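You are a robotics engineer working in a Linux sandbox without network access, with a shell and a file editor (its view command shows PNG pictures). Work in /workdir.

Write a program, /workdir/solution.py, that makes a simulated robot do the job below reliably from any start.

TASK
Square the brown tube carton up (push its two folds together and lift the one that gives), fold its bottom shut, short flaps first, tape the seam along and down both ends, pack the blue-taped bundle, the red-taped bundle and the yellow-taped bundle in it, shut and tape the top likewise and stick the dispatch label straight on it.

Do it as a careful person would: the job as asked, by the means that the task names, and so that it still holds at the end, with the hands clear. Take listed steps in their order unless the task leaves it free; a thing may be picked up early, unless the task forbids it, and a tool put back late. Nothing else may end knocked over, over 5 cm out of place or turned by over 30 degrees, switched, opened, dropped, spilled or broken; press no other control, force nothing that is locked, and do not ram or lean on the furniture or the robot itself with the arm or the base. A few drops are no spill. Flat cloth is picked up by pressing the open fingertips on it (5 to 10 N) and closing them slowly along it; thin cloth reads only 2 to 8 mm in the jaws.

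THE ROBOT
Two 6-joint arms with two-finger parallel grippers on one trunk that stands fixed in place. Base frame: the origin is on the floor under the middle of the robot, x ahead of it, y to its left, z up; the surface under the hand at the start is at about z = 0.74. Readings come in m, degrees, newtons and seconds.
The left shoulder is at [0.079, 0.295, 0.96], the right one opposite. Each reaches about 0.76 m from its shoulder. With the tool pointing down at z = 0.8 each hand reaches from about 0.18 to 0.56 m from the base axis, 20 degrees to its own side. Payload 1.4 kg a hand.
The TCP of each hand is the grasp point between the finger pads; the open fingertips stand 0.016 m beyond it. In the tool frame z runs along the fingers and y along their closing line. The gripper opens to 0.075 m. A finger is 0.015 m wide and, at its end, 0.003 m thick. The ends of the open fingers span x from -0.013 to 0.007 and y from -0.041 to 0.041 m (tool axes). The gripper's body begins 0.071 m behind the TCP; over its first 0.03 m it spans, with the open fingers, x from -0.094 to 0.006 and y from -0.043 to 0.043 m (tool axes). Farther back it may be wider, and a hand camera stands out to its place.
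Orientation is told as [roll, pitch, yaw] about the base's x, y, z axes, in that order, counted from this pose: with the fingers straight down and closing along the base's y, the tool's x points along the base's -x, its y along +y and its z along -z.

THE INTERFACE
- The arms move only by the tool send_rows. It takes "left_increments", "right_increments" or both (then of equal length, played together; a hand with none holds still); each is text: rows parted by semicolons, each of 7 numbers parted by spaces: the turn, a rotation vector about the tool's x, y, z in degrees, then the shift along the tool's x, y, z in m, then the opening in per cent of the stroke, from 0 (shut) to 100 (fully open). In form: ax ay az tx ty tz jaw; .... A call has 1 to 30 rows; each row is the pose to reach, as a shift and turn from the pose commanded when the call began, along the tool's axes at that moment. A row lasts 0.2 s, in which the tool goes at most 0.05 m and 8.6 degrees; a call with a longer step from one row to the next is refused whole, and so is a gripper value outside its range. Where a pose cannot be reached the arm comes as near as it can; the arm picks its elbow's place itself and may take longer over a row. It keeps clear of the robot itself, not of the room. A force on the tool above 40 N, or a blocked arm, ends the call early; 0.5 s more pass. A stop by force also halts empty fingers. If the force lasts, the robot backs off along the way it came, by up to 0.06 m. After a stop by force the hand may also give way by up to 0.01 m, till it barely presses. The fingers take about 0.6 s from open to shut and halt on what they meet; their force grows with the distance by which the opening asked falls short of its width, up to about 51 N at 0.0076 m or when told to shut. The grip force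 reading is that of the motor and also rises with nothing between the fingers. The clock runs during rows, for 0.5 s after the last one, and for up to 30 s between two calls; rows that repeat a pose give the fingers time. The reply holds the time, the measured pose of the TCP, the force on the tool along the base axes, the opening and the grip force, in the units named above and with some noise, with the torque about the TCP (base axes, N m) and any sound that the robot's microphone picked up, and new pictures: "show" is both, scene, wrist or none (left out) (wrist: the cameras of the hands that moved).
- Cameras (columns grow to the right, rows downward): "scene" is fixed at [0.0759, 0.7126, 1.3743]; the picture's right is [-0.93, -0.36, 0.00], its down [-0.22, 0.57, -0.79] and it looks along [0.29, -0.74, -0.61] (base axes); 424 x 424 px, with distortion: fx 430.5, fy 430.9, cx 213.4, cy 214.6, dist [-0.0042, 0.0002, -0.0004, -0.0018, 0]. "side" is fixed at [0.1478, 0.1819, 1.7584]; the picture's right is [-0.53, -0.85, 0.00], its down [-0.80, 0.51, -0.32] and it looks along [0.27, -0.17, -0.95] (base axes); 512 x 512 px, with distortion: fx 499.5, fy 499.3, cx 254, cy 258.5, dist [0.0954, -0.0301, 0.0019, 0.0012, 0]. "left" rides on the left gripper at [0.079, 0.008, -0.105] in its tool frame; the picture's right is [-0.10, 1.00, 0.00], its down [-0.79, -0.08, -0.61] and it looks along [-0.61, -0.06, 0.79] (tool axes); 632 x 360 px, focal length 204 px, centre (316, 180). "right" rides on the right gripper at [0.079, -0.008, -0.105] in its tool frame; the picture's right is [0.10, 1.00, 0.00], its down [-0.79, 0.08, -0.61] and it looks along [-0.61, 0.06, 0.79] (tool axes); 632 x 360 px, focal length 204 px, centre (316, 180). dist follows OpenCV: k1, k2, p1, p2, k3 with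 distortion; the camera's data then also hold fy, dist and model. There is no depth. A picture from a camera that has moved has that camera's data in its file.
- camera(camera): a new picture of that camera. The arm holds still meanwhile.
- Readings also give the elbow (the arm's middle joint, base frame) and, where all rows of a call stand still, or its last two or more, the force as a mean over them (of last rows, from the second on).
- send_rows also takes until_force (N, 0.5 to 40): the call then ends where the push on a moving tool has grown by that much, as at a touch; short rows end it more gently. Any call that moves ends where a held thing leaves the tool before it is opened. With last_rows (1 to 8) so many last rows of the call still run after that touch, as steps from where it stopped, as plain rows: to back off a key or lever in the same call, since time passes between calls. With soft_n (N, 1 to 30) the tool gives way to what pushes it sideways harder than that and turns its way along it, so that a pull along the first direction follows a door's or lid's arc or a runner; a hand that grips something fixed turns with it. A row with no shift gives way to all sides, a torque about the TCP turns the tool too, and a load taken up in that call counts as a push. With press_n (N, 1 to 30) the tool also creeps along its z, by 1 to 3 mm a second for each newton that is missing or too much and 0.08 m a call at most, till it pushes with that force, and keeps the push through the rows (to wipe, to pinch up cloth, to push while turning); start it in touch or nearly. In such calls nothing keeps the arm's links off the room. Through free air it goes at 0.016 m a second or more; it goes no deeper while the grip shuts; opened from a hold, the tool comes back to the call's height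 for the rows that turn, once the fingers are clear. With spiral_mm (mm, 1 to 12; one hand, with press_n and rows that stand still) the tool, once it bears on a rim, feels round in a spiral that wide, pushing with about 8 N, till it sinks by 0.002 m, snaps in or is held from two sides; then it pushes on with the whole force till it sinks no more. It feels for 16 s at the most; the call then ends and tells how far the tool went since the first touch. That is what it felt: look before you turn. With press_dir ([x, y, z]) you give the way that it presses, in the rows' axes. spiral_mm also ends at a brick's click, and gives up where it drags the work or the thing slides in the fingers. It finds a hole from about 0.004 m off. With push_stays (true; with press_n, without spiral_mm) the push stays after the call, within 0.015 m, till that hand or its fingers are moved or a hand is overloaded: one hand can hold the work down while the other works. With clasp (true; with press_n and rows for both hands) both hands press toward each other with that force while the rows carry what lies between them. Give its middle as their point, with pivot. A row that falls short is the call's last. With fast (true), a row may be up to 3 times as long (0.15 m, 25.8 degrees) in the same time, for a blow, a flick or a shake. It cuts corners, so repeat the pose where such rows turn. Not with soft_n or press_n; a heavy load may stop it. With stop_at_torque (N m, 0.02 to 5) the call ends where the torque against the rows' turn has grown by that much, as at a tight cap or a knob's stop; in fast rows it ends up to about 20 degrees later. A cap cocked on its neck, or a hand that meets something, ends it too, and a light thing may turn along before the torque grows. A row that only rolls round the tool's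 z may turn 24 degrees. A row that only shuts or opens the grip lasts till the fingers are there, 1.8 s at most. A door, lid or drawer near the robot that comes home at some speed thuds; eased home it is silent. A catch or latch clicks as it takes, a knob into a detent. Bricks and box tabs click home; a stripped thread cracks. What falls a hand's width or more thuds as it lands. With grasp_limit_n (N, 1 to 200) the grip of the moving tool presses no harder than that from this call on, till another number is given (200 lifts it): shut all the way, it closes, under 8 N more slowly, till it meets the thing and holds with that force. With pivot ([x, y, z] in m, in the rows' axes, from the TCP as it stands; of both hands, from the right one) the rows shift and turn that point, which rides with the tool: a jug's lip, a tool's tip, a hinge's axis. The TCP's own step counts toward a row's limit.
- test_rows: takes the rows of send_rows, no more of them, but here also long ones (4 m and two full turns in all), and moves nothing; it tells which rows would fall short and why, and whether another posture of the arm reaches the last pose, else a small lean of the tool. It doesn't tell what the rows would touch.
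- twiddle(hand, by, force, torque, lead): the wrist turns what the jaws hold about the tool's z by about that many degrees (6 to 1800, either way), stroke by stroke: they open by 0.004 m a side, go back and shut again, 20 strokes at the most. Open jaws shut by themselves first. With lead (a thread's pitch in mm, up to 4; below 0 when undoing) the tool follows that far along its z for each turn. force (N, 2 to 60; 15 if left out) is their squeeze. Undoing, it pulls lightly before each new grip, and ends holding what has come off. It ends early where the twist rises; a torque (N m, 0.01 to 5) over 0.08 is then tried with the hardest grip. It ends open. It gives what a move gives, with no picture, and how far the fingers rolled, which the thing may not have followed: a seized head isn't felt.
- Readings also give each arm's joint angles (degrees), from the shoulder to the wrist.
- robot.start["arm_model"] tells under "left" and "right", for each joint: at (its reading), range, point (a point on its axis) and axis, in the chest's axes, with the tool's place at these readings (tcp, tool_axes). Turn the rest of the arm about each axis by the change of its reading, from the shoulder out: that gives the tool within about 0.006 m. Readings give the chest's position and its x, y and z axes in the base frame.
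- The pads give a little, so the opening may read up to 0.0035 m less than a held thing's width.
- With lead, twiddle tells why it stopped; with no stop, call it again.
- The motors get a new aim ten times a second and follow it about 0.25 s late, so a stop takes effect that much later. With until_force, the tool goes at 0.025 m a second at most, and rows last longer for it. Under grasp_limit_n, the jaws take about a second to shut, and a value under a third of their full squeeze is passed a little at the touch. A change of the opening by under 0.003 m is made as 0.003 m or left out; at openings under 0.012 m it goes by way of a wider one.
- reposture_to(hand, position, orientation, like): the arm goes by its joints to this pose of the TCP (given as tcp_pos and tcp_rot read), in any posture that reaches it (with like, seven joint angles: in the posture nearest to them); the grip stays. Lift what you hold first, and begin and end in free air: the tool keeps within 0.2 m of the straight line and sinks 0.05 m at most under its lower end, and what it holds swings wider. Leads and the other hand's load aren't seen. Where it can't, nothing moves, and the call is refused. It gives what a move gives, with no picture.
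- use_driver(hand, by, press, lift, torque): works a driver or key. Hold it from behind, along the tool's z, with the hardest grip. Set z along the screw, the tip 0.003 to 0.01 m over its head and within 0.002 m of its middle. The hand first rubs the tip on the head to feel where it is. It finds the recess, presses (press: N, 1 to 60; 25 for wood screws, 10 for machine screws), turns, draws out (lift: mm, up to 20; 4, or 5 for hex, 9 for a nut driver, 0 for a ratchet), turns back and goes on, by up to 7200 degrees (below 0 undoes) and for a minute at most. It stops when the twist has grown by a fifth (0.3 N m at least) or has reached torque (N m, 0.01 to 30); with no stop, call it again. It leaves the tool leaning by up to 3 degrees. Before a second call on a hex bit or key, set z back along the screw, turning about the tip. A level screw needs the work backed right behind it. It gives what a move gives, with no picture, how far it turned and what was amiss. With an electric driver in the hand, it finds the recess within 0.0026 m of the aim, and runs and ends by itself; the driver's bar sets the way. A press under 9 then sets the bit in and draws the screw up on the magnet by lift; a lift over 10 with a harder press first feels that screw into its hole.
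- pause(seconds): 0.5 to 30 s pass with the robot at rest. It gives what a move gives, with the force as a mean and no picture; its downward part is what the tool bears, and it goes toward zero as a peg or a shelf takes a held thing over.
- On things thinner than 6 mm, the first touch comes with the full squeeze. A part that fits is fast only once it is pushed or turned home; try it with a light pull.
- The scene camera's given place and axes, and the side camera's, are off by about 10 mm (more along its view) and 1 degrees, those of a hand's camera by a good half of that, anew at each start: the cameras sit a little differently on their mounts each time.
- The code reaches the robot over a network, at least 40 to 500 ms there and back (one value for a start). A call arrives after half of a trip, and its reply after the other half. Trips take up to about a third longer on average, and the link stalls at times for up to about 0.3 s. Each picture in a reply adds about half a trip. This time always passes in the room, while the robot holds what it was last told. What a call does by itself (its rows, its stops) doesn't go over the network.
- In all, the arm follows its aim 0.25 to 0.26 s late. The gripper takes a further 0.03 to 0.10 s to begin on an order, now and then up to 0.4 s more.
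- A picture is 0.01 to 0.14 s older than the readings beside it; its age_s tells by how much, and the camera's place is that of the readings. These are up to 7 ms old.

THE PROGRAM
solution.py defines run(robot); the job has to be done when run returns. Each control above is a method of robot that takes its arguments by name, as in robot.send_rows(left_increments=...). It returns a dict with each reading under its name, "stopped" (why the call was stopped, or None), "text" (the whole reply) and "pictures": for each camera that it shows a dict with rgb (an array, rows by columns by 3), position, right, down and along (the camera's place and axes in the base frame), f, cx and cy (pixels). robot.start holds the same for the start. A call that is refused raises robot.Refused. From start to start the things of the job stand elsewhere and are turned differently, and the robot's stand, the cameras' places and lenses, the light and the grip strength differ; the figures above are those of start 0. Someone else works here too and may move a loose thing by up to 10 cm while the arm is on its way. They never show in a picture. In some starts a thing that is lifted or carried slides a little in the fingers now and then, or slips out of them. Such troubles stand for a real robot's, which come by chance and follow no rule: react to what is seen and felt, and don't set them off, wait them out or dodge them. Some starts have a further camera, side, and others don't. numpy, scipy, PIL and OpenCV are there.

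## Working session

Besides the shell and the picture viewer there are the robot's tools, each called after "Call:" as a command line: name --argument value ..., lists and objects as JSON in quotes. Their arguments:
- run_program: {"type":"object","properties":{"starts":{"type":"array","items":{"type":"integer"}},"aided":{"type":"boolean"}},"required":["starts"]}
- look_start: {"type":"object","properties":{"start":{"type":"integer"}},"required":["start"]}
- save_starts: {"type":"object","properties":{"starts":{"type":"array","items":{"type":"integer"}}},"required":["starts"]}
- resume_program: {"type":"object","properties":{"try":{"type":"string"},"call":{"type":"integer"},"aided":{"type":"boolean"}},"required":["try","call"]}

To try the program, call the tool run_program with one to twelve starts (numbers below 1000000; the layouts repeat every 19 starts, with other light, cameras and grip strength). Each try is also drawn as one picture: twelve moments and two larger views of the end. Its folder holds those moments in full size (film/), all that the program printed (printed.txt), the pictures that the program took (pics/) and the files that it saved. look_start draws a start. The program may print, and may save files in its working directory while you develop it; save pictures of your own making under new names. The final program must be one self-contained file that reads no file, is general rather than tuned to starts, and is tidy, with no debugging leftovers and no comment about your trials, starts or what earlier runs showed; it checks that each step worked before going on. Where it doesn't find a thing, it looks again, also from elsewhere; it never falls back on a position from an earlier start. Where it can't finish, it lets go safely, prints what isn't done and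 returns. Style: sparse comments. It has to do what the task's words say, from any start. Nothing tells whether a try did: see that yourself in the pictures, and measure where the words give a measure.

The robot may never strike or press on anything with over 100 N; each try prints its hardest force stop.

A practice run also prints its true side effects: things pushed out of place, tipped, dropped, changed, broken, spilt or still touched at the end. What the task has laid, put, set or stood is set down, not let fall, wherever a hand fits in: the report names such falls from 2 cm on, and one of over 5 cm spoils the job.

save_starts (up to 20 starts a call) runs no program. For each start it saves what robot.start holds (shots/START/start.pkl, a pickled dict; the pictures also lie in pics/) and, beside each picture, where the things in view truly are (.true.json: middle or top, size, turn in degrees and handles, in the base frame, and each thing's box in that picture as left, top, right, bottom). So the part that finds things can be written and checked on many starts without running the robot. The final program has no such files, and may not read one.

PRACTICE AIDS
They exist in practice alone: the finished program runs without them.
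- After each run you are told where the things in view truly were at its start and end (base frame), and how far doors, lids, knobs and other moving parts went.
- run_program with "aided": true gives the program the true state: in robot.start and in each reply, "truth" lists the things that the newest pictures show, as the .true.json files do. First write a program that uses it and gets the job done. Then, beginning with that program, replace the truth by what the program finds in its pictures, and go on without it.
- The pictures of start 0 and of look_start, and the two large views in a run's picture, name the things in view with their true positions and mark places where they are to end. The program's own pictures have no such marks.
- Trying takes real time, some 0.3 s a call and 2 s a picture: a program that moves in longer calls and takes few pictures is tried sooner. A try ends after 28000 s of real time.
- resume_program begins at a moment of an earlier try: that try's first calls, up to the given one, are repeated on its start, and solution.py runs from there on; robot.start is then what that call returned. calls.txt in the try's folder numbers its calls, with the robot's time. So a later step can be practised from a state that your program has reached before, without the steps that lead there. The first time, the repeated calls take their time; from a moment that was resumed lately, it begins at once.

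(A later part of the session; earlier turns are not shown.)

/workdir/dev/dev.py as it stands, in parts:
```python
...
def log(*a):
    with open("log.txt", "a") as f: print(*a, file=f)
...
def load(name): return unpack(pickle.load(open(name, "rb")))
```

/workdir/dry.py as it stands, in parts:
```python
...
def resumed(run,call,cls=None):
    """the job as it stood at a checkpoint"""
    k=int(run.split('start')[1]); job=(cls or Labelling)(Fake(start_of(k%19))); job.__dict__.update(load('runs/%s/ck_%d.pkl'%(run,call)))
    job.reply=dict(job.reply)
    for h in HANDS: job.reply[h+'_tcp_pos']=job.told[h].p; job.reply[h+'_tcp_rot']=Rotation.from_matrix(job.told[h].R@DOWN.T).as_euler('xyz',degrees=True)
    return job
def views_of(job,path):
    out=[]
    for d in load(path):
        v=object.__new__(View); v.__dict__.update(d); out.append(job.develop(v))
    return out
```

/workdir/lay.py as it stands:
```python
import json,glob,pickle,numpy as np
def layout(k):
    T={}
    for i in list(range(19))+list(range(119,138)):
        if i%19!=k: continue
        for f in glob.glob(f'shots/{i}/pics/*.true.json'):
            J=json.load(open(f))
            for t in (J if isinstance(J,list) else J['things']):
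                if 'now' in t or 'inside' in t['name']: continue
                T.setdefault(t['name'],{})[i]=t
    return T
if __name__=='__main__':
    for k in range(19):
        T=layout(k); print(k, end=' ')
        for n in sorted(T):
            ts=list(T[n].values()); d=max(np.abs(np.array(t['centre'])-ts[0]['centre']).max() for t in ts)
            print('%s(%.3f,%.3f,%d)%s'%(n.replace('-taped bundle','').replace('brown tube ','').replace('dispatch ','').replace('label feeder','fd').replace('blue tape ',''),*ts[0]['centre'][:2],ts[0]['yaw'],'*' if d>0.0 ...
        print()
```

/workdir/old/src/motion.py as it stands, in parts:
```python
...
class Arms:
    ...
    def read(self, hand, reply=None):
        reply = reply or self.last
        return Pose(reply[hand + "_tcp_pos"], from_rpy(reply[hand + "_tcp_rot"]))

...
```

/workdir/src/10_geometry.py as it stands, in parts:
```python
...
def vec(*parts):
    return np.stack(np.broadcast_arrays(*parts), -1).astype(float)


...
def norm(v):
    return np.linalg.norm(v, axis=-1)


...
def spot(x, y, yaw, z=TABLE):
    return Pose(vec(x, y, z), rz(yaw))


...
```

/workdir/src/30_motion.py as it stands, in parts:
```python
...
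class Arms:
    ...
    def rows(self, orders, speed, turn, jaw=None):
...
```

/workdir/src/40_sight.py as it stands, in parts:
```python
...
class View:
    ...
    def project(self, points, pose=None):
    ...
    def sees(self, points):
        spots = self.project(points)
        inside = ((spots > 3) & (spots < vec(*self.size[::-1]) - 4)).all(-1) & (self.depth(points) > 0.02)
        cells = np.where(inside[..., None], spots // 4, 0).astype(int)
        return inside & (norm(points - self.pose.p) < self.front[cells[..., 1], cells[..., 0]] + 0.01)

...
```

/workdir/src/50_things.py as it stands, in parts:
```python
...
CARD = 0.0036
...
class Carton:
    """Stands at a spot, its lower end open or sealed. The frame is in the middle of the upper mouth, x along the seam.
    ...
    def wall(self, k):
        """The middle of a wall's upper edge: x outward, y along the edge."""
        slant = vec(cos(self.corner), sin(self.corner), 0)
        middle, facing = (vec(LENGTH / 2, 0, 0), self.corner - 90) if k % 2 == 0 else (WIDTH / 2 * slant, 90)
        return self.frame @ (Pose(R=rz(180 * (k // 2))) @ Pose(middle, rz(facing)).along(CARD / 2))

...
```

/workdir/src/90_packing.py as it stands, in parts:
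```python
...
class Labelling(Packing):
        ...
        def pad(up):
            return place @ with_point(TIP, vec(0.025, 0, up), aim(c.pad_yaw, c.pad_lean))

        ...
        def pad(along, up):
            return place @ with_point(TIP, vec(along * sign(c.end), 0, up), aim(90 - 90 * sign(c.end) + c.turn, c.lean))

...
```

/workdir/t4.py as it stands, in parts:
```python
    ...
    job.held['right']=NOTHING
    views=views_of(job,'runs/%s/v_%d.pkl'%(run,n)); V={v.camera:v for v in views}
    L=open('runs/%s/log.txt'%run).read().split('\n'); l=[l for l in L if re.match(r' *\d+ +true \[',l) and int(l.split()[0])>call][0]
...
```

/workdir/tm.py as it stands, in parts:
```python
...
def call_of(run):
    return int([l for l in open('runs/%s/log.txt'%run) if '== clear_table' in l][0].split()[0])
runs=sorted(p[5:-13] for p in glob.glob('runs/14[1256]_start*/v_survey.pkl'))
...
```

View /workdir/v/a.png

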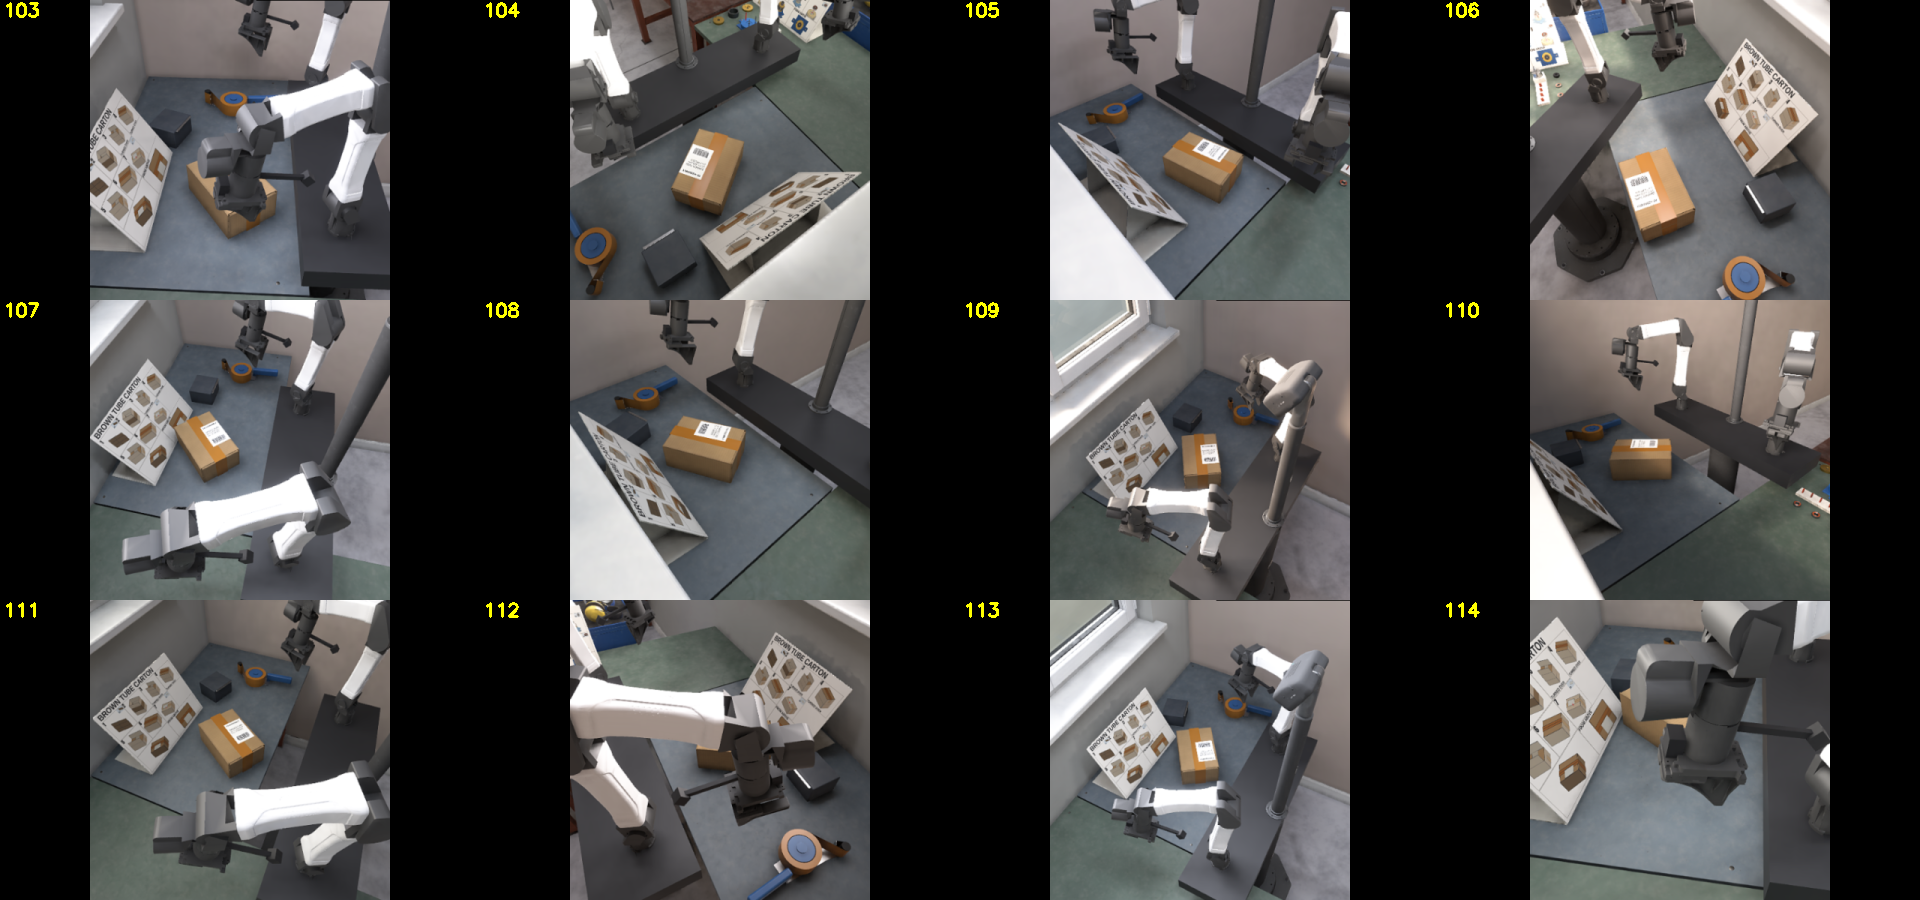

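```bash
cd /workdir; cat > last.py <<'E'
import sys, glob, cv2, json, numpy as np
b=sys.argv[1]
ims=[]
num=lambda f:int(f.split('/')[-1].split('_')[0])
for r in sorted(glob.glob('runs/%s_start*'%b), key=lambda r:int(r.split('start')[1])):
    best=None
    for f in sorted(glob.glob(r+'/pics/*_right.png'), key=num)[-4:]:
        im=cv2.imread(f); h=cv2.cvtColor(im,cv2.COLOR_BGR2HSV)
        j=json.load(open(f.replace('.png','.json')))
        m=((h[...,0]>8)&(h[...,0]<24)&(h[...,1]>60)).sum()
        if best is None or m>best[0]*0.9: best=(m,im)
    im=best[1][:330,76:556].copy()
    cv2.putText(im,r.split('start')[1],(3,16),0,0.6,(0,255,255),2); ims.append(im)
while len(ims)%4: ims.append(0*ims[0])
cv2.imwrite('v/a.png',np.vstack([np.hstack(ims[i:i+4]) for i in range(0,len(ims),4)]))
E
./py last.py 152
```

```text
(no output)
```

View /workdir/v/a.png

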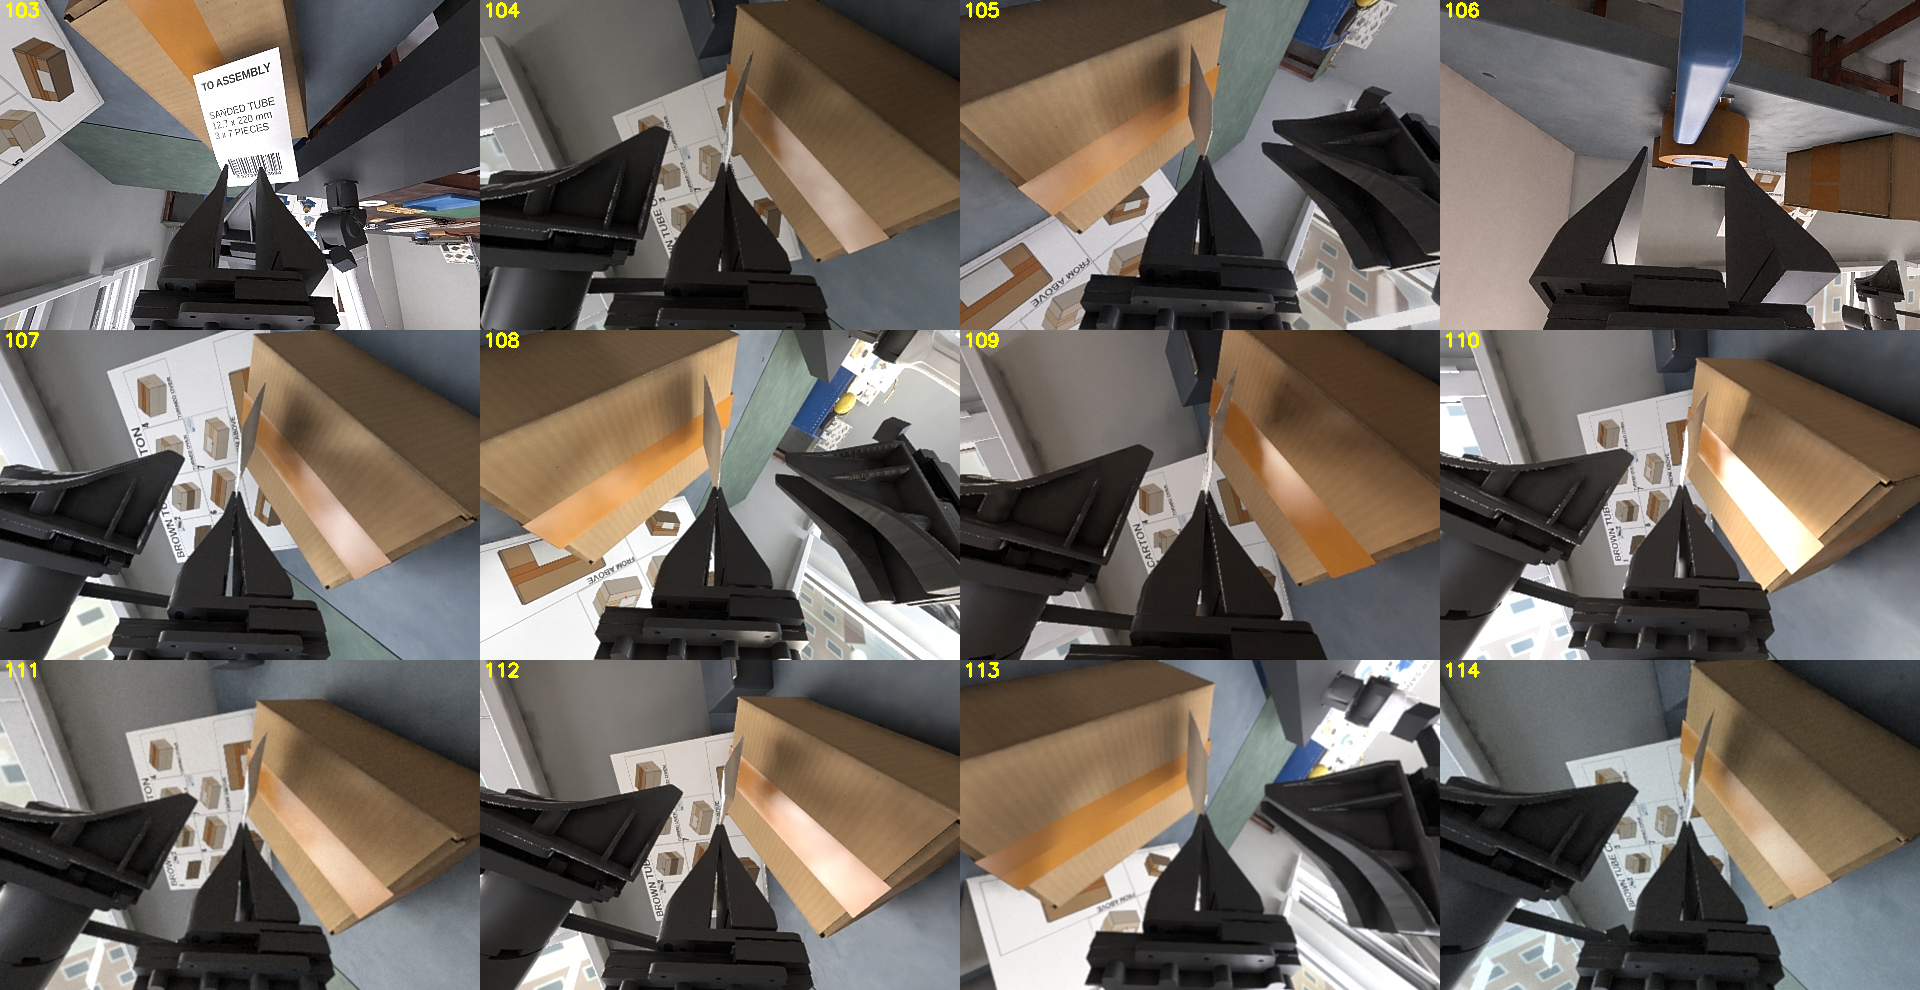

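```bash
cd /workdir; sed -n 1,200p dry.py | grep -n "def " ; sed -n '/^class View/,/^def /p' src/40_sight.py | head -60
```

```text
5:def world(k,cls):
15:def cs(c): return ' '.join('%s=%.3g'%(k,v) for k,v in vars(c).items() if k!='ease')
16:def sp(P): return '(%.2f %.2f %.0f)'%(*P.p[:2],P.yaw)
17:def parked(job,out):
23:def why(job,method,*given,c=None,below=15):
26:    def add(name,s):
29:    def ball(s,b,first=0):
31:    def ease(*st,beside=None,touch=(),avoid=(),without=()):
44:    def room(box,without=()):
49:    def support(box): add('support',15+cls.support(job,box)); return cls.support(job,box)
54:def resumed(run,call,cls=None):
60:def views_of(job,path):
class View:
    """A picture, the place of its camera, and what hides things in it."""

    def __init__(self, camera, picture, readings, widths):
        self.camera, self.raw, self.readings, self.widths = camera, picture["rgb"], readings, widths
        u, _, v = np.linalg.svd(np.column_stack([picture["right"], picture["down"], picture["along"]]))
        self.pose = self.given = Pose(picture["position"], u @ v)
        self.mount = readings[camera].inv() @ self.given if camera in HANDS else None
        self.focal = vec(picture["f"], picture.get("fy", picture["f"]))
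        self.centre = vec(picture["cx"], picture["cy"]) - 0.5
        self.dist = picture.get("dist")
        self.size = self.raw.shape[:2]

    def develop(self, gain, balls, boxes, solids):
        self.gain, self.tints = np.float32(gain), {}
        rows, columns = np.mgrid[1.5:self.size[0]:4, 1.5:self.size[1]:4]
        rays = unit(vec((columns - self.centre[0]) / self.focal[0], (rows - self.centre[1]) / self.focal[1], 1)) @ self.pose.R.T
        offsets = balls[:, :3] - self.pose.p
        along = rays @ offsets.T
        front = np.where((along > 0) & (norm(offsets) ** 2 - along ** 2 < balls[:, 3] ** 2), along, 9).min(-1)
        for box in boxes:
            front = np.minimum(front, box.hit(self.pose.p, rays))
        front[self.paint(solids, 4) > 0] = 0
        self.front = cv2.erode(np.float32(front), np.ones((3, 3), np.uint8))

    def project(self, points, pose=None):
        pose = pose or self.pose
        local = (points - pose.p) @ pose.R
        xy = local[..., :2] / np.maximum(local[..., 2:], 0.005)
        if self.dist is not None:
            k1, k2, p1, p2, k3 = self.dist
            x, y = xy[..., 0], xy[..., 1]
            r = np.minimum(x * x + y * y, 0.7)
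            grow = 1 + r * (k1 + r * (k2 + r * k3))
            xy = vec(x * grow + 2 * p1 * x * y + p2 * (r + 2 * x * x), y * grow + p1 * (r + 2 * y * y) + 2 * p2 * x * y)
        return xy * self.focal + self.centre

    def depth(self, points):
        return (points - self.pose.p) @ self.pose.R[:, 2]

    def sees(self, points):
        spots = self.project(points)
        inside = ((spots > 3) & (spots < vec(*self.size[::-1]) - 4)).all(-1) & (self.depth(points) > 0.02)
        cells = np.where(inside[..., None], spots // 4, 0).astype(int)
        return inside & (norm(points - self.pose.p) < self.front[cells[..., 1], cells[..., 0]] + 0.01)

    def paint(self, solids, shrink=1):
        mask = np.zeros([math.ceil((n - (shrink - 1) / 2) / shrink) for n in self.size], np.uint8)
        for solid in solids:
            depth = self.depth(solid) - 0.01
            if (depth < 0).any():
                cuts = [a + (b - a) * da / (da - db) for a, da in zip(solid, depth) for b, db in zip(solid, depth) if da > 0 > db]
                solid = np.array([*solid[depth > 0], *cuts])
            if len(solid):
                spots = (self.project(solid) + 0.5) / shrink - 0.5
                cv2.fillConvexPoly(mask, cv2.convexHull(np.int32(spots * 16)), 1, shift=4)
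        return mask

    def tint(self, colour):
        """For each pixel, how surely it has that colour."""
```

```bash
cd /workdir; sed -n 54,75p dry.py; cat > walls.py <<'E'
import sys, glob, re, cv2
from dry import *
b=sys.argv[1]; rows=[]
for r in sorted(glob.glob('runs/%s_start*'%b), key=lambda r:int(r.split('start')[1])):
    L=open(r+'/log.txt').read().split('\n')
    marks=[int(l.split()[0]) for l in L if re.match(r' *\d+ == (turn_over|stick)',l)]
    closes=[int(l.split()[0]) for l in L if re.match(r' *\d+ == close',l)]
    if len(marks)<2: continue
    job=resumed(r.split('/')[1], marks[0]); tiles=[]
    sealed_from=[int(l.split()[0]) for l in L if ' STAND ' in l and int(l.split()[0])>marks[0]][0]
    for lo,hi in ((marks[0],closes[1]+150),(marks[1],9999)):
        best={}
        for l in L:
            m=re.match(r' *(\d+) +(inspect True|locate None) ([CL])\(([-\d.]+) ([-\d.]+) ([-\d.]+)\) c(\d+) f\[(.*?)\]',l)
            if not m or not lo<=int(m[1])<=hi or m[3]=='L': continue
            n=int(m[1]); fl=[float(x) for x in m[8].split()]
            if lo==marks[0] and n>sealed_from and min(fl)>78: continue
            c=Carton(spot(*map(float,m.group(4,5,6))),float(m[7]),fl,n>sealed_from)
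            for v in views_of(job,'%s/v_%d.pkl'%(r,n)):
                for k in (0,2):
                    y,z=np.meshgrid(np.arange(-0.06,0.06,0.001),np.arange(0.008,-0.11,-0.001))
                    w=c.wall(k); P=w@vec(CARD/2,y,z)
                    d=v.pose.p-(w@vec(0,0,-0.05)); q=(d@w.R[:,0])/norm(d)**2*v.focal[0]**.7*v.sees(P[::6,::6]).mean()**4
                    key=(k if n<=sealed_from or lo!=marks[0] else k)
                    if q>best.get(key,(0,))[0] and (lo!=marks[0] or n>sealed_from or True):
                        uv=np.float32(v.project(P)); im=cv2.remap(np.uint8(np.clip(v.raw*v.gain*1.0,0,255))[...,::-1].copy(),uv[...,0],uv[...,1],1)
                        im=np.uint8(np.clip(im*(150/max(20,np.median(im[...,2]))),0,255))
                        if n<=sealed_from: im=im[::-1].copy()
                        best[key]=(q,im)
        tiles+=[best.get(k,(0,np.zeros((118,120,3),np.uint8)))[1] for k in (0,2)]
    im=np.hstack([np.pad(t,((2,2),(2,2),(0,0))) for t in tiles]); cv2.putText(im,r.split('start')[1],(3,16),0,0.5,(0,255,255),2); rows.append(np.pad(im,((0,0),(0,12),(0,0))))
while len(rows)%3: rows.append(0*rows[0])
cv2.imwrite('v/a.png',np.vstack([np.hstack(rows[i:i+3]) for i in range(0,len(rows),3)]))
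E
timeout 560 ./py walls.py 152
```

```text
def resumed(run,call,cls=None):
    """the job as it stood at a checkpoint"""
    k=int(run.split('start')[1]); job=(cls or Labelling)(Fake(start_of(k%19))); job.__dict__.update(load('runs/%s/ck_%d.pkl'%(run,call)))
    job.reply=dict(job.reply)
    for h in HANDS: job.reply[h+'_tcp_pos']=job.told[h].p; job.reply[h+'_tcp_rot']=Rotation.from_matrix(job.told[h].R@DOWN.T).as_euler('xyz',degrees=True)
    return job
def views_of(job,path):
    out=[]
    for d in load(path):
        v=object.__new__(View); v.__dict__.update(d); out.append(job.develop(v))
    return out
```

View /workdir/v/a.png

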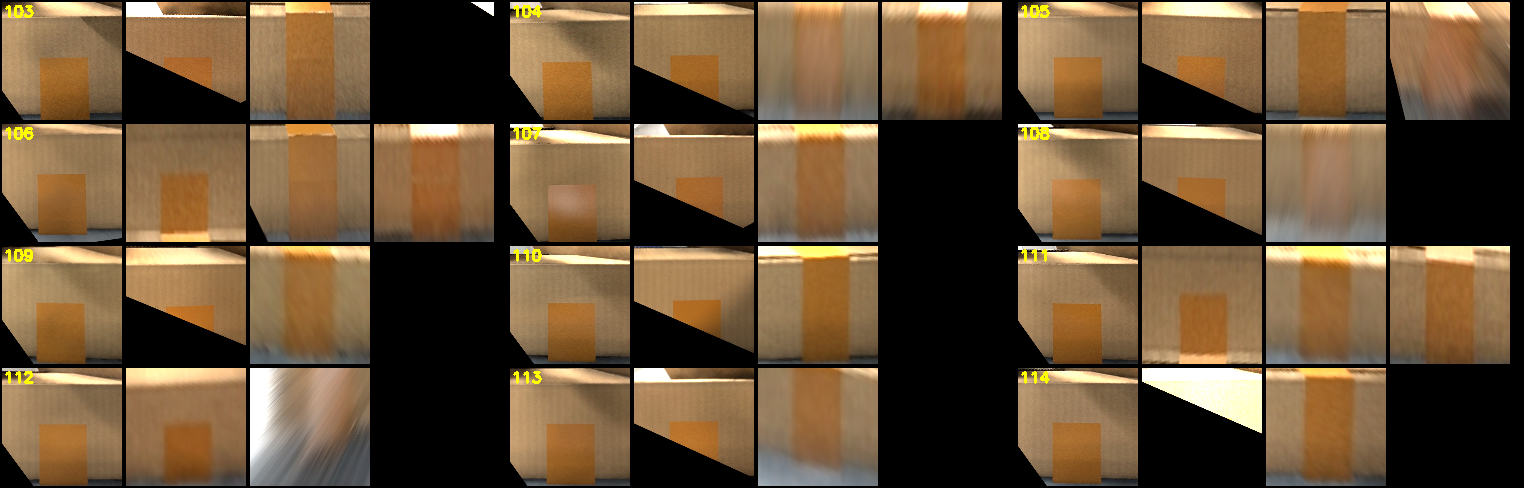

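```bash
cd /workdir; ./rg 152_start105 174 192 200; ./rg 152_start111 410 421 200; ./rg 152_start106 480 490 200; sed -n 85,125p src/20_arm.py
```

```text
 174 R[467 -75 1003.6] f[0.9 2.6 -4.5] r1 w37.7 
 177 inspect True C(0.382 -0.036 104.4) c76 f[0 0 0 -4] share [0.82] n 410 true(0.314 -0.041 0.871 -75.0)
 177 == close
 177 taped False 
 177 plan hauling 9 [lean=74 along=0.088] 0.2s
 177 plan hauling -51 [lean=39.5 along=0.03] 0.2s
 177 plan hauling 9 [lean=74 along=0.088] 0.2s
 177 plan hauling 9 [lean=48.4 along=0.0799] 0.2s
 177 plan creasing 26 [swing=10.4 lean=72 along=-0.00869] 0.1s
 177 CREASE 2 t=318
 177 plan creasing 26 [swing=10.4 lean=72 along=-0.00869] 0.1s
 182 inspect True C(0.383 -0.040 103.8) c77 f[-1 2 0 -2] share [0.93] n 507 true(0.314 -0.041 0.871 -75.0)
 183 L[409 -186 1002.7] f[0.5 -1.7 -0.7] r3 w0.0 
 <184 the left wrist leant on something, up to 12 N | stopped in row 21 (left hand): the arm was blocked (hand on something outside); th
 184 L[411 -110 932.5] f[0. 0. 0.] r2 w0.0 car(334 -46 871 -83) bb-5 bt2 lw88 rb84
 184 TROUBLE in move: a move was cut short (stopped in row 21 (left hand): the arm
 184 FREE_HANDS t=336
 186 L[397 -29 1000.8] f[-1.1 2.3 1.] r3 w0.0 car(322 17 871 -83) lw85 rb47
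 414 inspect True C(0.392 0.032 90.9) c90 f[2 5 1 2] share [0.94] n 392 true(0.476 0.049 0.792 -88.0)
 415 grip blue bundle [1.6 -0.4 -0.4 0.1 -0.1 -0.] share 0.72 n 65 est [0.392 0.012 1.002] true(0.390 0.023 1.003 3.0) tilt 21
 416 L[348 26 782.1] f[-0.1 0.2 -2.6] r3 w38.4 b(350 38 791 3)
 417 L[350 25 770.3] f[-0.1 0.5 -3.3] r8 w38.4 b(353 36 780 3)
 <418 the left forearm leant on something, up to 4 N
 418 L[358 17 764.4] f[-1.1 1.4 -2.7] r1 w38.4 b(360 28 774 2) car(469 48 792 -84)
 <419 the left forearm leant on something, up to 5 N
 419 L[357 18 764.9] f[-0.9 1.3 -3.3] r2 w46.2 b(359 27 765 3)
 420 L[393 26 969.5] f[-0.4 0.1 1.5] r4 w46.2 
 421 shows_inside True 
 421 plan hauling 51 [lean=70.4 along=0.0912] 0.2s
 421 plan hauling 51 [lean=70.8 along=0.092] 0.2s
 421 plan hauling 49 [lean=68.5 along=0.091] 0.2s
 421 plan hauling 50 [lean=71 along=0.0921] 0.2s
 421 plan packing 9 [lean=20 near_tilt=8.63 far_tilt=-18.1 middle_tilt=-3.33] 0.3s
 421 PUT_IN red bundle 1 t=763
 421 plan taking 28 [facing=0 lean=0] 0.1s
 421 plan taking 28 [facing=0 lean=0] 0.1s
 482 inspect True C(0.448 0.076 97.2) c91 f[6 1 0 6] share [0.98] n 501 true(0.370 0.062 0.792 97.0)
 483 grip yellow bundle [1.9 0.9 -1. 0. -0.5 0.3] share 0.86 n 64 est [0.449 0.06 1.003] true(0.455 0.052 1.000 6.0) tilt 20
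 484 L[453 72 781.8] f[0.7 0.3 -3.] r6 w38.1 y(458 69 793 6)
 485 L[454 72 767.3] f[0.1 0.4 -1.7] r4 w38.1 y(458 69 778 6)
 <486 the left forearm leant on something, up to 4 N
 486 L[457 67 761.6] f[-0. 1.1 -1.4] r4 w38.1 lt-3 y(461 64 774 6)
 <487 the left forearm leant on something, up to 4 N
 487 L[457 67 762.3] f[0.1 1. -1.7] r2 w46.2 b(410 66 765 6) r(510 74 765 -174) y(463 64 765 6)
 488 L[448 70 971.2] f[-0.1 -0.2 0.4] r8 w46.2 lt-1
 489 shows_inside True 
 489 == close
 489 taped False 
 489 plan hauling 54 [lean=68.8 along=0.0905] 0.1s
 489 plan hauling 45 [lean=71.9 along=0.0901] 0.1s
 489 plan hauling 54 [lean=69.1 along=0.0905] 0.1s
 489 plan hauling 50 [lean=70.1 along=0.0921] 0.1s
 489 plan creasing 31 [swing=-2.73 lean=71.5 along=-0.00232] 0.1s
 489 CREASE 2 t=989
 489 plan creasing 31 [swing=-2.73 lean=71.5 along=-0.00232] 0.1s
 490 L[448 70 970.7] f[-0.1 -0.1 0.5] r1 w0.0 
def sag(hand, q):
    """How far the links bend under their own weight, which the readings do not show."""
    tool, points, axes = forward(hand, q)
    middles = (points[..., 1:5, :] + points[..., 2:, :]) / 2
    centres = np.concatenate([middles, (tool @ vec(-0.03, 0, -0.1))[..., None, :]], -2)
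    weights = np.triu(np.tile(vec(13.7, 9.8, 4.5, 3.9, 8.8), (6, 1)), -1)
    arms = np.cross(axes[..., None, :], centres[..., None, :, :] - points[..., None, :])[..., 2]
    return -(arms * weights).sum(-1) * LINK_GIVE


# ---------------------------------------------------------------- room to move

FINGER = np.array([(-0.003, 0, 0.009, 0.007), (-0.008, 0.001, -0.008, 0.011), (-0.022, 0.004, -0.026, 0.014),
                   (-0.044, 0.008, -0.045, 0.015), (-0.010, 0.008, -0.050, 0.015), (-0.080, 0.013, -0.058, 0.012)])
HAND = np.array([(x, y, -0.086, 0.016) for x in (-0.079, -0.044, -0.009) for y in (-0.034, 0.034)]
                + [(-0.044, 0, -0.125, 0.034), (0.04, 0, -0.122, 0.01), (0.087, 0, -0.113, 0.019)])
WRIST = np.array([(0.074, 0, 0, 0.036), (0.08, 0, 0.03, 0.03), (0.071, 0, 0.065, 0.037)])
FOREARM = np.array([(0.248, 0, 0.057, 0.05), (0.2, 0, 0.062, 0.043), (0.15, 0, 0.066, 0.037), (0.1, 0, 0.06, 0.038), (0.032, 0, 0.054, 0.066)])
UPPER_ARM = np.array([(0, 0, 0.26, 0.047), (0, 0, 0.18, 0.058), (0, 0, 0.1, 0.055), (0, 0, 0.03, 0.06)])
FINGERS, GRIPPER = 2 * len(FINGER), 2 * len(FINGER) + len(HAND)
NOTHING = np.zeros((0, 4))
ARM_GAP = 0.008
SWEEP = vec(7, 7, 6, 4.5, 3.5, 2)
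TABLE_TOP = Box(Pose(), (-1, -2, TABLE - 1), (2, 2, TABLE))
TRUNK = [Box(Pose(), (-0.06, -0.41, 0.775), (0.18, 0.41, 0.835)), Box(Pose(), (-0.082, -0.035, 0.8), (-0.012, 0.035, 1.8))] + [
    Box(Pose(root), (-0.057, -0.057, -0.13), (0.057, 0.057, 0.048)) for root in ROOT.values()]
# The robot keeps its arms farther off the top of its beam than off the front.
GUARDED = [Box(Pose(), (-0.06, -0.41, 0.775), (0.16, 0.41, 0.862)), *TRUNK]


class Stance:
    """An arm at some joint angles, as balls that fill its fingers, its hand, what it holds and its links."""

    def __init__(self, hand, q, jaw=0.0, held=NOTHING, reach=1.0):
        self.hand, self.q, self.reach = hand, q, reach
        tool, points, _ = forward(hand, q)
        finger, base = FINGER + vec(0, jaw * STROKE / 200, 0, 0), rz(q[..., 0])
        links = [(tool.p, tool.R, np.vstack([finger, finger * vec(1, -1, 1, 1), HAND, held])),
                 (points[..., 3, :], base @ ry(q[..., 1:4].sum(-1) - 90), WRIST),
                 (points[..., 2, :], base @ ry(q[..., 1:3].sum(-1) - 90), FOREARM), (points[..., 1, :], base @ ry(q[..., 1]), UPPER_ARM)]
        centres = np.concatenate([p[..., None, :] + balls[:, :3] @ flip(R) for p, R, balls in links], -2)
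```

```bash
cd /workdir; cat src/10_geometry.py; sed -n 1,14p src/20_arm.py; sed -n 60,84p src/20_arm.py; sed -n 126,182p src/20_arm.py
```

```text
"""Squares a tube carton up, tapes its bottom, packs three bundles, tapes its top and labels it."""
import math
import re
from types import SimpleNamespace

import cv2
import numpy as np
from scipy.spatial.transform import Rotation


class Trouble(Exception):
    """A step did not work."""


# ---------------------------------------------------------------- geometry (metres and degrees; all of it takes arrays)

UP = np.array([0.0, 0.0, 1.0])
TABLE = 0.74


def vec(*parts):
    return np.stack(np.broadcast_arrays(*parts), -1).astype(float)


def column(*values):
    """Moments of a motion, laid across the candidates of a search."""
    return np.array(values, float)[:, None]


def norm(v):
    return np.linalg.norm(v, axis=-1)


def unit(v):
    return v / (norm(v)[..., None] + 1e-12)


def sin(deg):
    return np.sin(np.radians(deg))


def cos(deg):
    return np.cos(np.radians(deg))


def wrap(deg, period=360.0):
    return (deg + period / 2) % period - period / 2


def heading(v):
    return np.degrees(np.arctan2(v[..., 1], v[..., 0]))


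def least(*scores):
    """For each candidate, its worst score over all moments; a little less where others are nearly as bad."""
    scores = np.array(np.broadcast_arrays(*[s.min(0) if np.ndim(s) > 1 else s for s in scores]))
    return scores.min(0) - 2.5 * np.log(np.exp((scores.min(0) - scores) / 2.5).sum(0))


def spin(axis, deg):
    R = np.zeros(np.shape(deg) + (3, 3))
    i, j = (axis + 1) % 3, (axis + 2) % 3
    R[..., axis, axis] = 1
    R[..., i, i] = R[..., j, j] = cos(deg)
    R[..., j, i] = sin(deg)
    R[..., i, j] = -R[..., j, i]
    return R


def rx(deg):
    return spin(0, deg)


def ry(deg):
    return spin(1, deg)


def rz(deg):
    return spin(2, deg)


def act(R, v):
    v = np.asarray(v, float)
    return v @ R.T if R.ndim == 2 else np.einsum("...ij,...j->...i", R, v)


def flip(R):
    return np.swapaxes(R, -1, -2)


def rotvec(R):
    return Rotation.from_matrix(np.array(R).reshape(-1, 3, 3)).as_rotvec(degrees=True).reshape(R.shape[:-1])


def from_rotvec(v):
    return Rotation.from_rotvec(np.array(v, float).reshape(-1, 3), degrees=True).as_matrix().reshape(np.shape(v) + (3,))


class Pose:
    def __init__(self, p=(0, 0, 0), R=np.eye(3)):
        self.p, self.R = np.asarray(p, float), np.asarray(R, float)

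    def __matmul__(self, other):
        if isinstance(other, Pose):
            return Pose(self @ other.p, self.R @ other.R)
        return act(self.R, other) + self.p

    def listed(self):
        shape = np.broadcast_shapes(self.p.shape[:-1], self.R.shape[:-2])
        places = np.broadcast_to(self.p, shape + (3,)).reshape(-1, 3)
        return [Pose(p, R) for p, R in zip(places, np.broadcast_to(self.R, shape + (3, 3)).reshape(-1, 3, 3))]

    def inv(self):
        return Pose(-act(flip(self.R), self.p), flip(self.R))

    def moved(self, x=0.0, y=0.0, z=0.0):
        return Pose(self.p + vec(x, y, z), self.R)

    def along(self, x=0.0, y=0.0, z=0.0):
        return Pose(self @ vec(x, y, z), self.R)

    def turned(self, R):
        return Pose(self.p, self.R @ R)

    def blend(self, other, share):
        share = np.asarray(share, float)[..., None]
        return Pose(self.p + share * (other.p - self.p), self.R @ from_rotvec(share * rotvec(flip(self.R) @ other.R)))

    def gap(self, other):
        return norm(other.p - self.p), norm(rotvec(flip(self.R) @ other.R))

    @property
    def yaw(self):
        return heading(self.R[..., 0])


def spot(x, y, yaw, z=TABLE):
    return Pose(vec(x, y, z), rz(yaw))


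def stacked(poses):
    return Pose([pose.p for pose in poses], [pose.R for pose in poses])


def nudge(values):
    return Pose(values[:3], from_rotvec(values[3:6]))


class Box:
    def __init__(self, pose, low, high):
        self.pose, self.half = pose.along(*np.add(low, high) / 2), np.subtract(high, low) / 2

    def distance(self, points):
        """From points, which run along their last axis but one, to the box; negative inside."""
        x, y, z = (points[..., k] - np.float32(self.pose.p[..., k, None]) for k in range(3))
        R, half = np.float32(self.pose.R)[..., None], np.float32(self.half)
        a, b, c = (np.abs(x * R[..., 0, k, :] + y * R[..., 1, k, :] + z * R[..., 2, k, :]) - half[k] for k in range(3))
        outside = np.sqrt(np.maximum(a, 0) ** 2 + np.maximum(b, 0) ** 2 + np.maximum(c, 0) ** 2)
        return outside + np.minimum(np.maximum(np.maximum(a, b), c), 0)

    def points(self, count=(2, 2, 2)):
        grid = vec(*np.meshgrid(*[np.linspace(-h, h, n) if n > 1 else [0] for h, n in zip(self.half, count)])).reshape(-1, 3)
        return self.pose.p[..., None, :] + grid @ flip(self.pose.R)

    def hit(self, origin, rays):
        """How far each ray gets before it enters the box."""
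        start, rays = self.pose.inv() @ origin, rays @ self.pose.R + 1e-9
        a, b = (-self.half - start) / rays, (self.half - start) / rays
        near, far = np.minimum(a, b).max(-1), np.maximum(a, b).min(-1)
        return np.where((near < far) & (near > 0), near, np.inf)


def spans(ranges):
    """A range is (low, wished, high[, weight]) or a fixed value. Gives the free ones' columns, and a way to name values."""
    free = {name: (*r, 4.0)[:4] for name, r in ranges.items() if isinstance(r, tuple)}
    return *np.array(list(free.values()), float).T, lambda values: SimpleNamespace(**{**ranges, **dict(zip(free, values))})


def search(score, enough=25.0, effort=1, **ranges):
    """Values whose scores are all good and that stay near the wished ones."""
    low, wished, high, weight, named = spans(ranges)
    rng = np.random.default_rng(1)
    count = 40 * len(low) * effort
    trials = np.vstack([np.clip(wished, low, high), rng.uniform(low, high, (2 * count, len(low)))])
    kept = np.zeros((0, len(low) + 2))
    for step in range(5 + 2 * effort):
        scores = np.array([np.broadcast_to(part, len(trials)) for part in score(named(trials.T))])
        worth = np.where(scores > 0, -enough * np.expm1(-2 * np.abs(scores) / enough), 3 * scores).sum(0)
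        worth -= (2 * (trials - wished) / (high - low + 1e-9)) ** 2 @ weight
        kept = np.vstack([kept, np.column_stack([trials, scores.min(0), worth])])
        kept = kept[np.argsort(-kept[:, -1])[:count // 10]]
        a, b, c = kept[rng.integers(len(kept), size=(3, count)), :-2]
        noise = rng.normal(size=a.shape) * (high - low) * 0.12 * 0.7 ** step
        trials = np.clip(a + 0.5 * (b - c) + noise * (rng.random(a.shape) < 0.5), low, high)
    best = named(kept[0, :-2])
    best.ease = kept[0, -2]
    return best


# ---------------------------------------------------------------- the arms' build

HANDS = ("left", "right")
OTHER = {"left": "right", "right": "left"}
ROOT = {"left": vec(0.06, 0.3, 0.96), "right": vec(0.06, -0.3, 0.96)}
UPPER, FORE, FORE_BEND = 0.264, math.hypot(0.245, 0.06), math.atan2(0.06, 0.245)
WRIST_LINK, WRIST_TO_TCP = 0.074, vec(0.044, 0, 0.1663)
LOW, HIGH = vec(-148, -88, 2, -88, -88, -118), vec(148, 118, 175, 88, 88, 118)
DOWN = np.diag([-1.0, 1.0, -1.0])
STROKE = 0.075

# Points of the tool: the fingertips, the fingers' straight edge, the camera's front.
    r = np.hypot(wx, wy) - 0.02 - WRIST_LINK * np.cos(pitch)
    z = wz + WRIST_LINK * np.sin(pitch)
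    d = np.hypot(r, z)
    bend = np.arccos(np.clip((d * d - UPPER ** 2 - FORE ** 2) / (2 * UPPER * FORE), -1, 0.995))
    q2 = np.arctan2(r, z) - np.arctan2(FORE * np.sin(bend), UPPER + FORE * np.cos(bend))
    q3 = bend + FORE_BEND
    q = vec(q1, q2, q3, pitch - q2 - q3 + math.pi / 2, np.arcsin(np.clip(across[2], -1, 1)), np.arctan2(across[0], across[1]))
    return wrap(np.degrees(q)), UPPER + FORE - 0.004 - d


def levers(hand, q, point):
    """The joint torques for a unit force along each base axis at a point of the tool."""
    tool, points, axes = forward(hand, q)
    return np.cross(axes, (tool @ point)[..., None, :] - points)


def strained(hand, q, force, point=TIP):
    return q + act(levers(hand, q, point), force) / STIFFNESS


def pushing(hand, pose, force, point=TIP):
    """The command under which the soft arm stands at this pose while it pushes with this force."""
    return tool_at(hand, strained(hand, solve(hand, pose)[0], force, point))


        self.centres = np.moveaxis(np.ascontiguousarray(np.moveaxis(centres, -1, 0), np.float32), 0, -1)
        self.radii = np.float32(np.concatenate([balls[:, 3] for _, _, balls in links]))

    def gap(self, box, first=0):
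        return 1000 * (box.distance(self.centres[..., first:-3, :]) - self.radii[first:-3]).min(-1)

    def apart(self, other):
        a, b = np.ascontiguousarray(self.centres), other.centres
        gaps = -2 * a @ np.ascontiguousarray(flip(b))
        gaps += (a * a).sum(-1)[..., None] + 1e-6
        gaps += (b * b).sum(-1)[..., None, :]
        np.sqrt(gaps, out=gaps)
        gaps -= self.radii[:, None] + other.radii
        return 1000 * (gaps.reshape(*gaps.shape[:-2], -1).min(-1) - ARM_GAP)


def route(clearance, a, b, gap):
    """Joint angles that lead from a to b clear of everything, or None. A tree of short legs grows from each end."""
    rng, ends = np.random.default_rng(gap), [(q, clearance(q) - 2) for q in (a, b)]

    def far(u, v):
        return norm((u - v) * SWEEP)

    def free(q):
        return clearance(q) > np.minimum(gap, np.minimum(*[there + 0.1 * far(q, end) for end, there in ends]))

    def open_between(u, v):
        return free(np.linspace(u, v, 2 + int(far(u, v) / 6))).all()

    def back(nodes, parents, k):
        return [nodes[k], *back(nodes, parents, parents[k])] if k else [nodes[0]]

    def tightened(way):
        ahead, way = [point for u, v in zip(way, way[1:]) for point in ((u + v) / 2, v)], way[:1]
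        while ahead:
            skip = next((n for n in range(len(ahead) - 1, 0, -1) if open_between(way[-1], ahead[n])), 0)
            way, ahead = [*way, ahead[skip]], ahead[skip + 1:]
        return way

    if open_between(a, b):
        return [a, b]
    trees = [(a[None], [0]), (b[None], [0])]
    for step in range(160):
        (nodes, parents), (others, _) = trees[step % 2], trees[1 - step % 2]
        wanted = np.arange(len(others))[-16:]
        strays = np.vstack([nodes, others])[rng.integers(len(nodes) + len(others), size=32)] + rng.normal(size=(32, 6)) * rng.choice((30, 90), (32, 1)) / SWEEP
        aims = np.vstack([others[wanted], strays])
        nearest = far(aims[:, None], nodes).argmin(1)
        length = far(aims, nodes[nearest])
        legs = nodes[nearest] + (aims - nodes[nearest]) * (np.minimum(1, 90 / (length + 1e-9)) * column(*np.arange(1, 16) / 15))[..., None]
        reached = np.cumprod(free(legs), 0).sum(0)
        for k in np.flatnonzero(((reached == 15) & (length < 90))[:len(wanted)]):
            way = back(nodes, parents, nearest[k])[::-1] + back(*trees[1 - step % 2], wanted[k])
            return tightened(tightened(tightened(way)[::-1])[::-1])[::-1 if step % 2 else 1]
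        grown = np.flatnonzero(reached > 2)
        trees[step % 2] = np.vstack([nodes, legs[reached[grown] - 1, grown]]), [*parents, *nearest[grown]]
    return None
```

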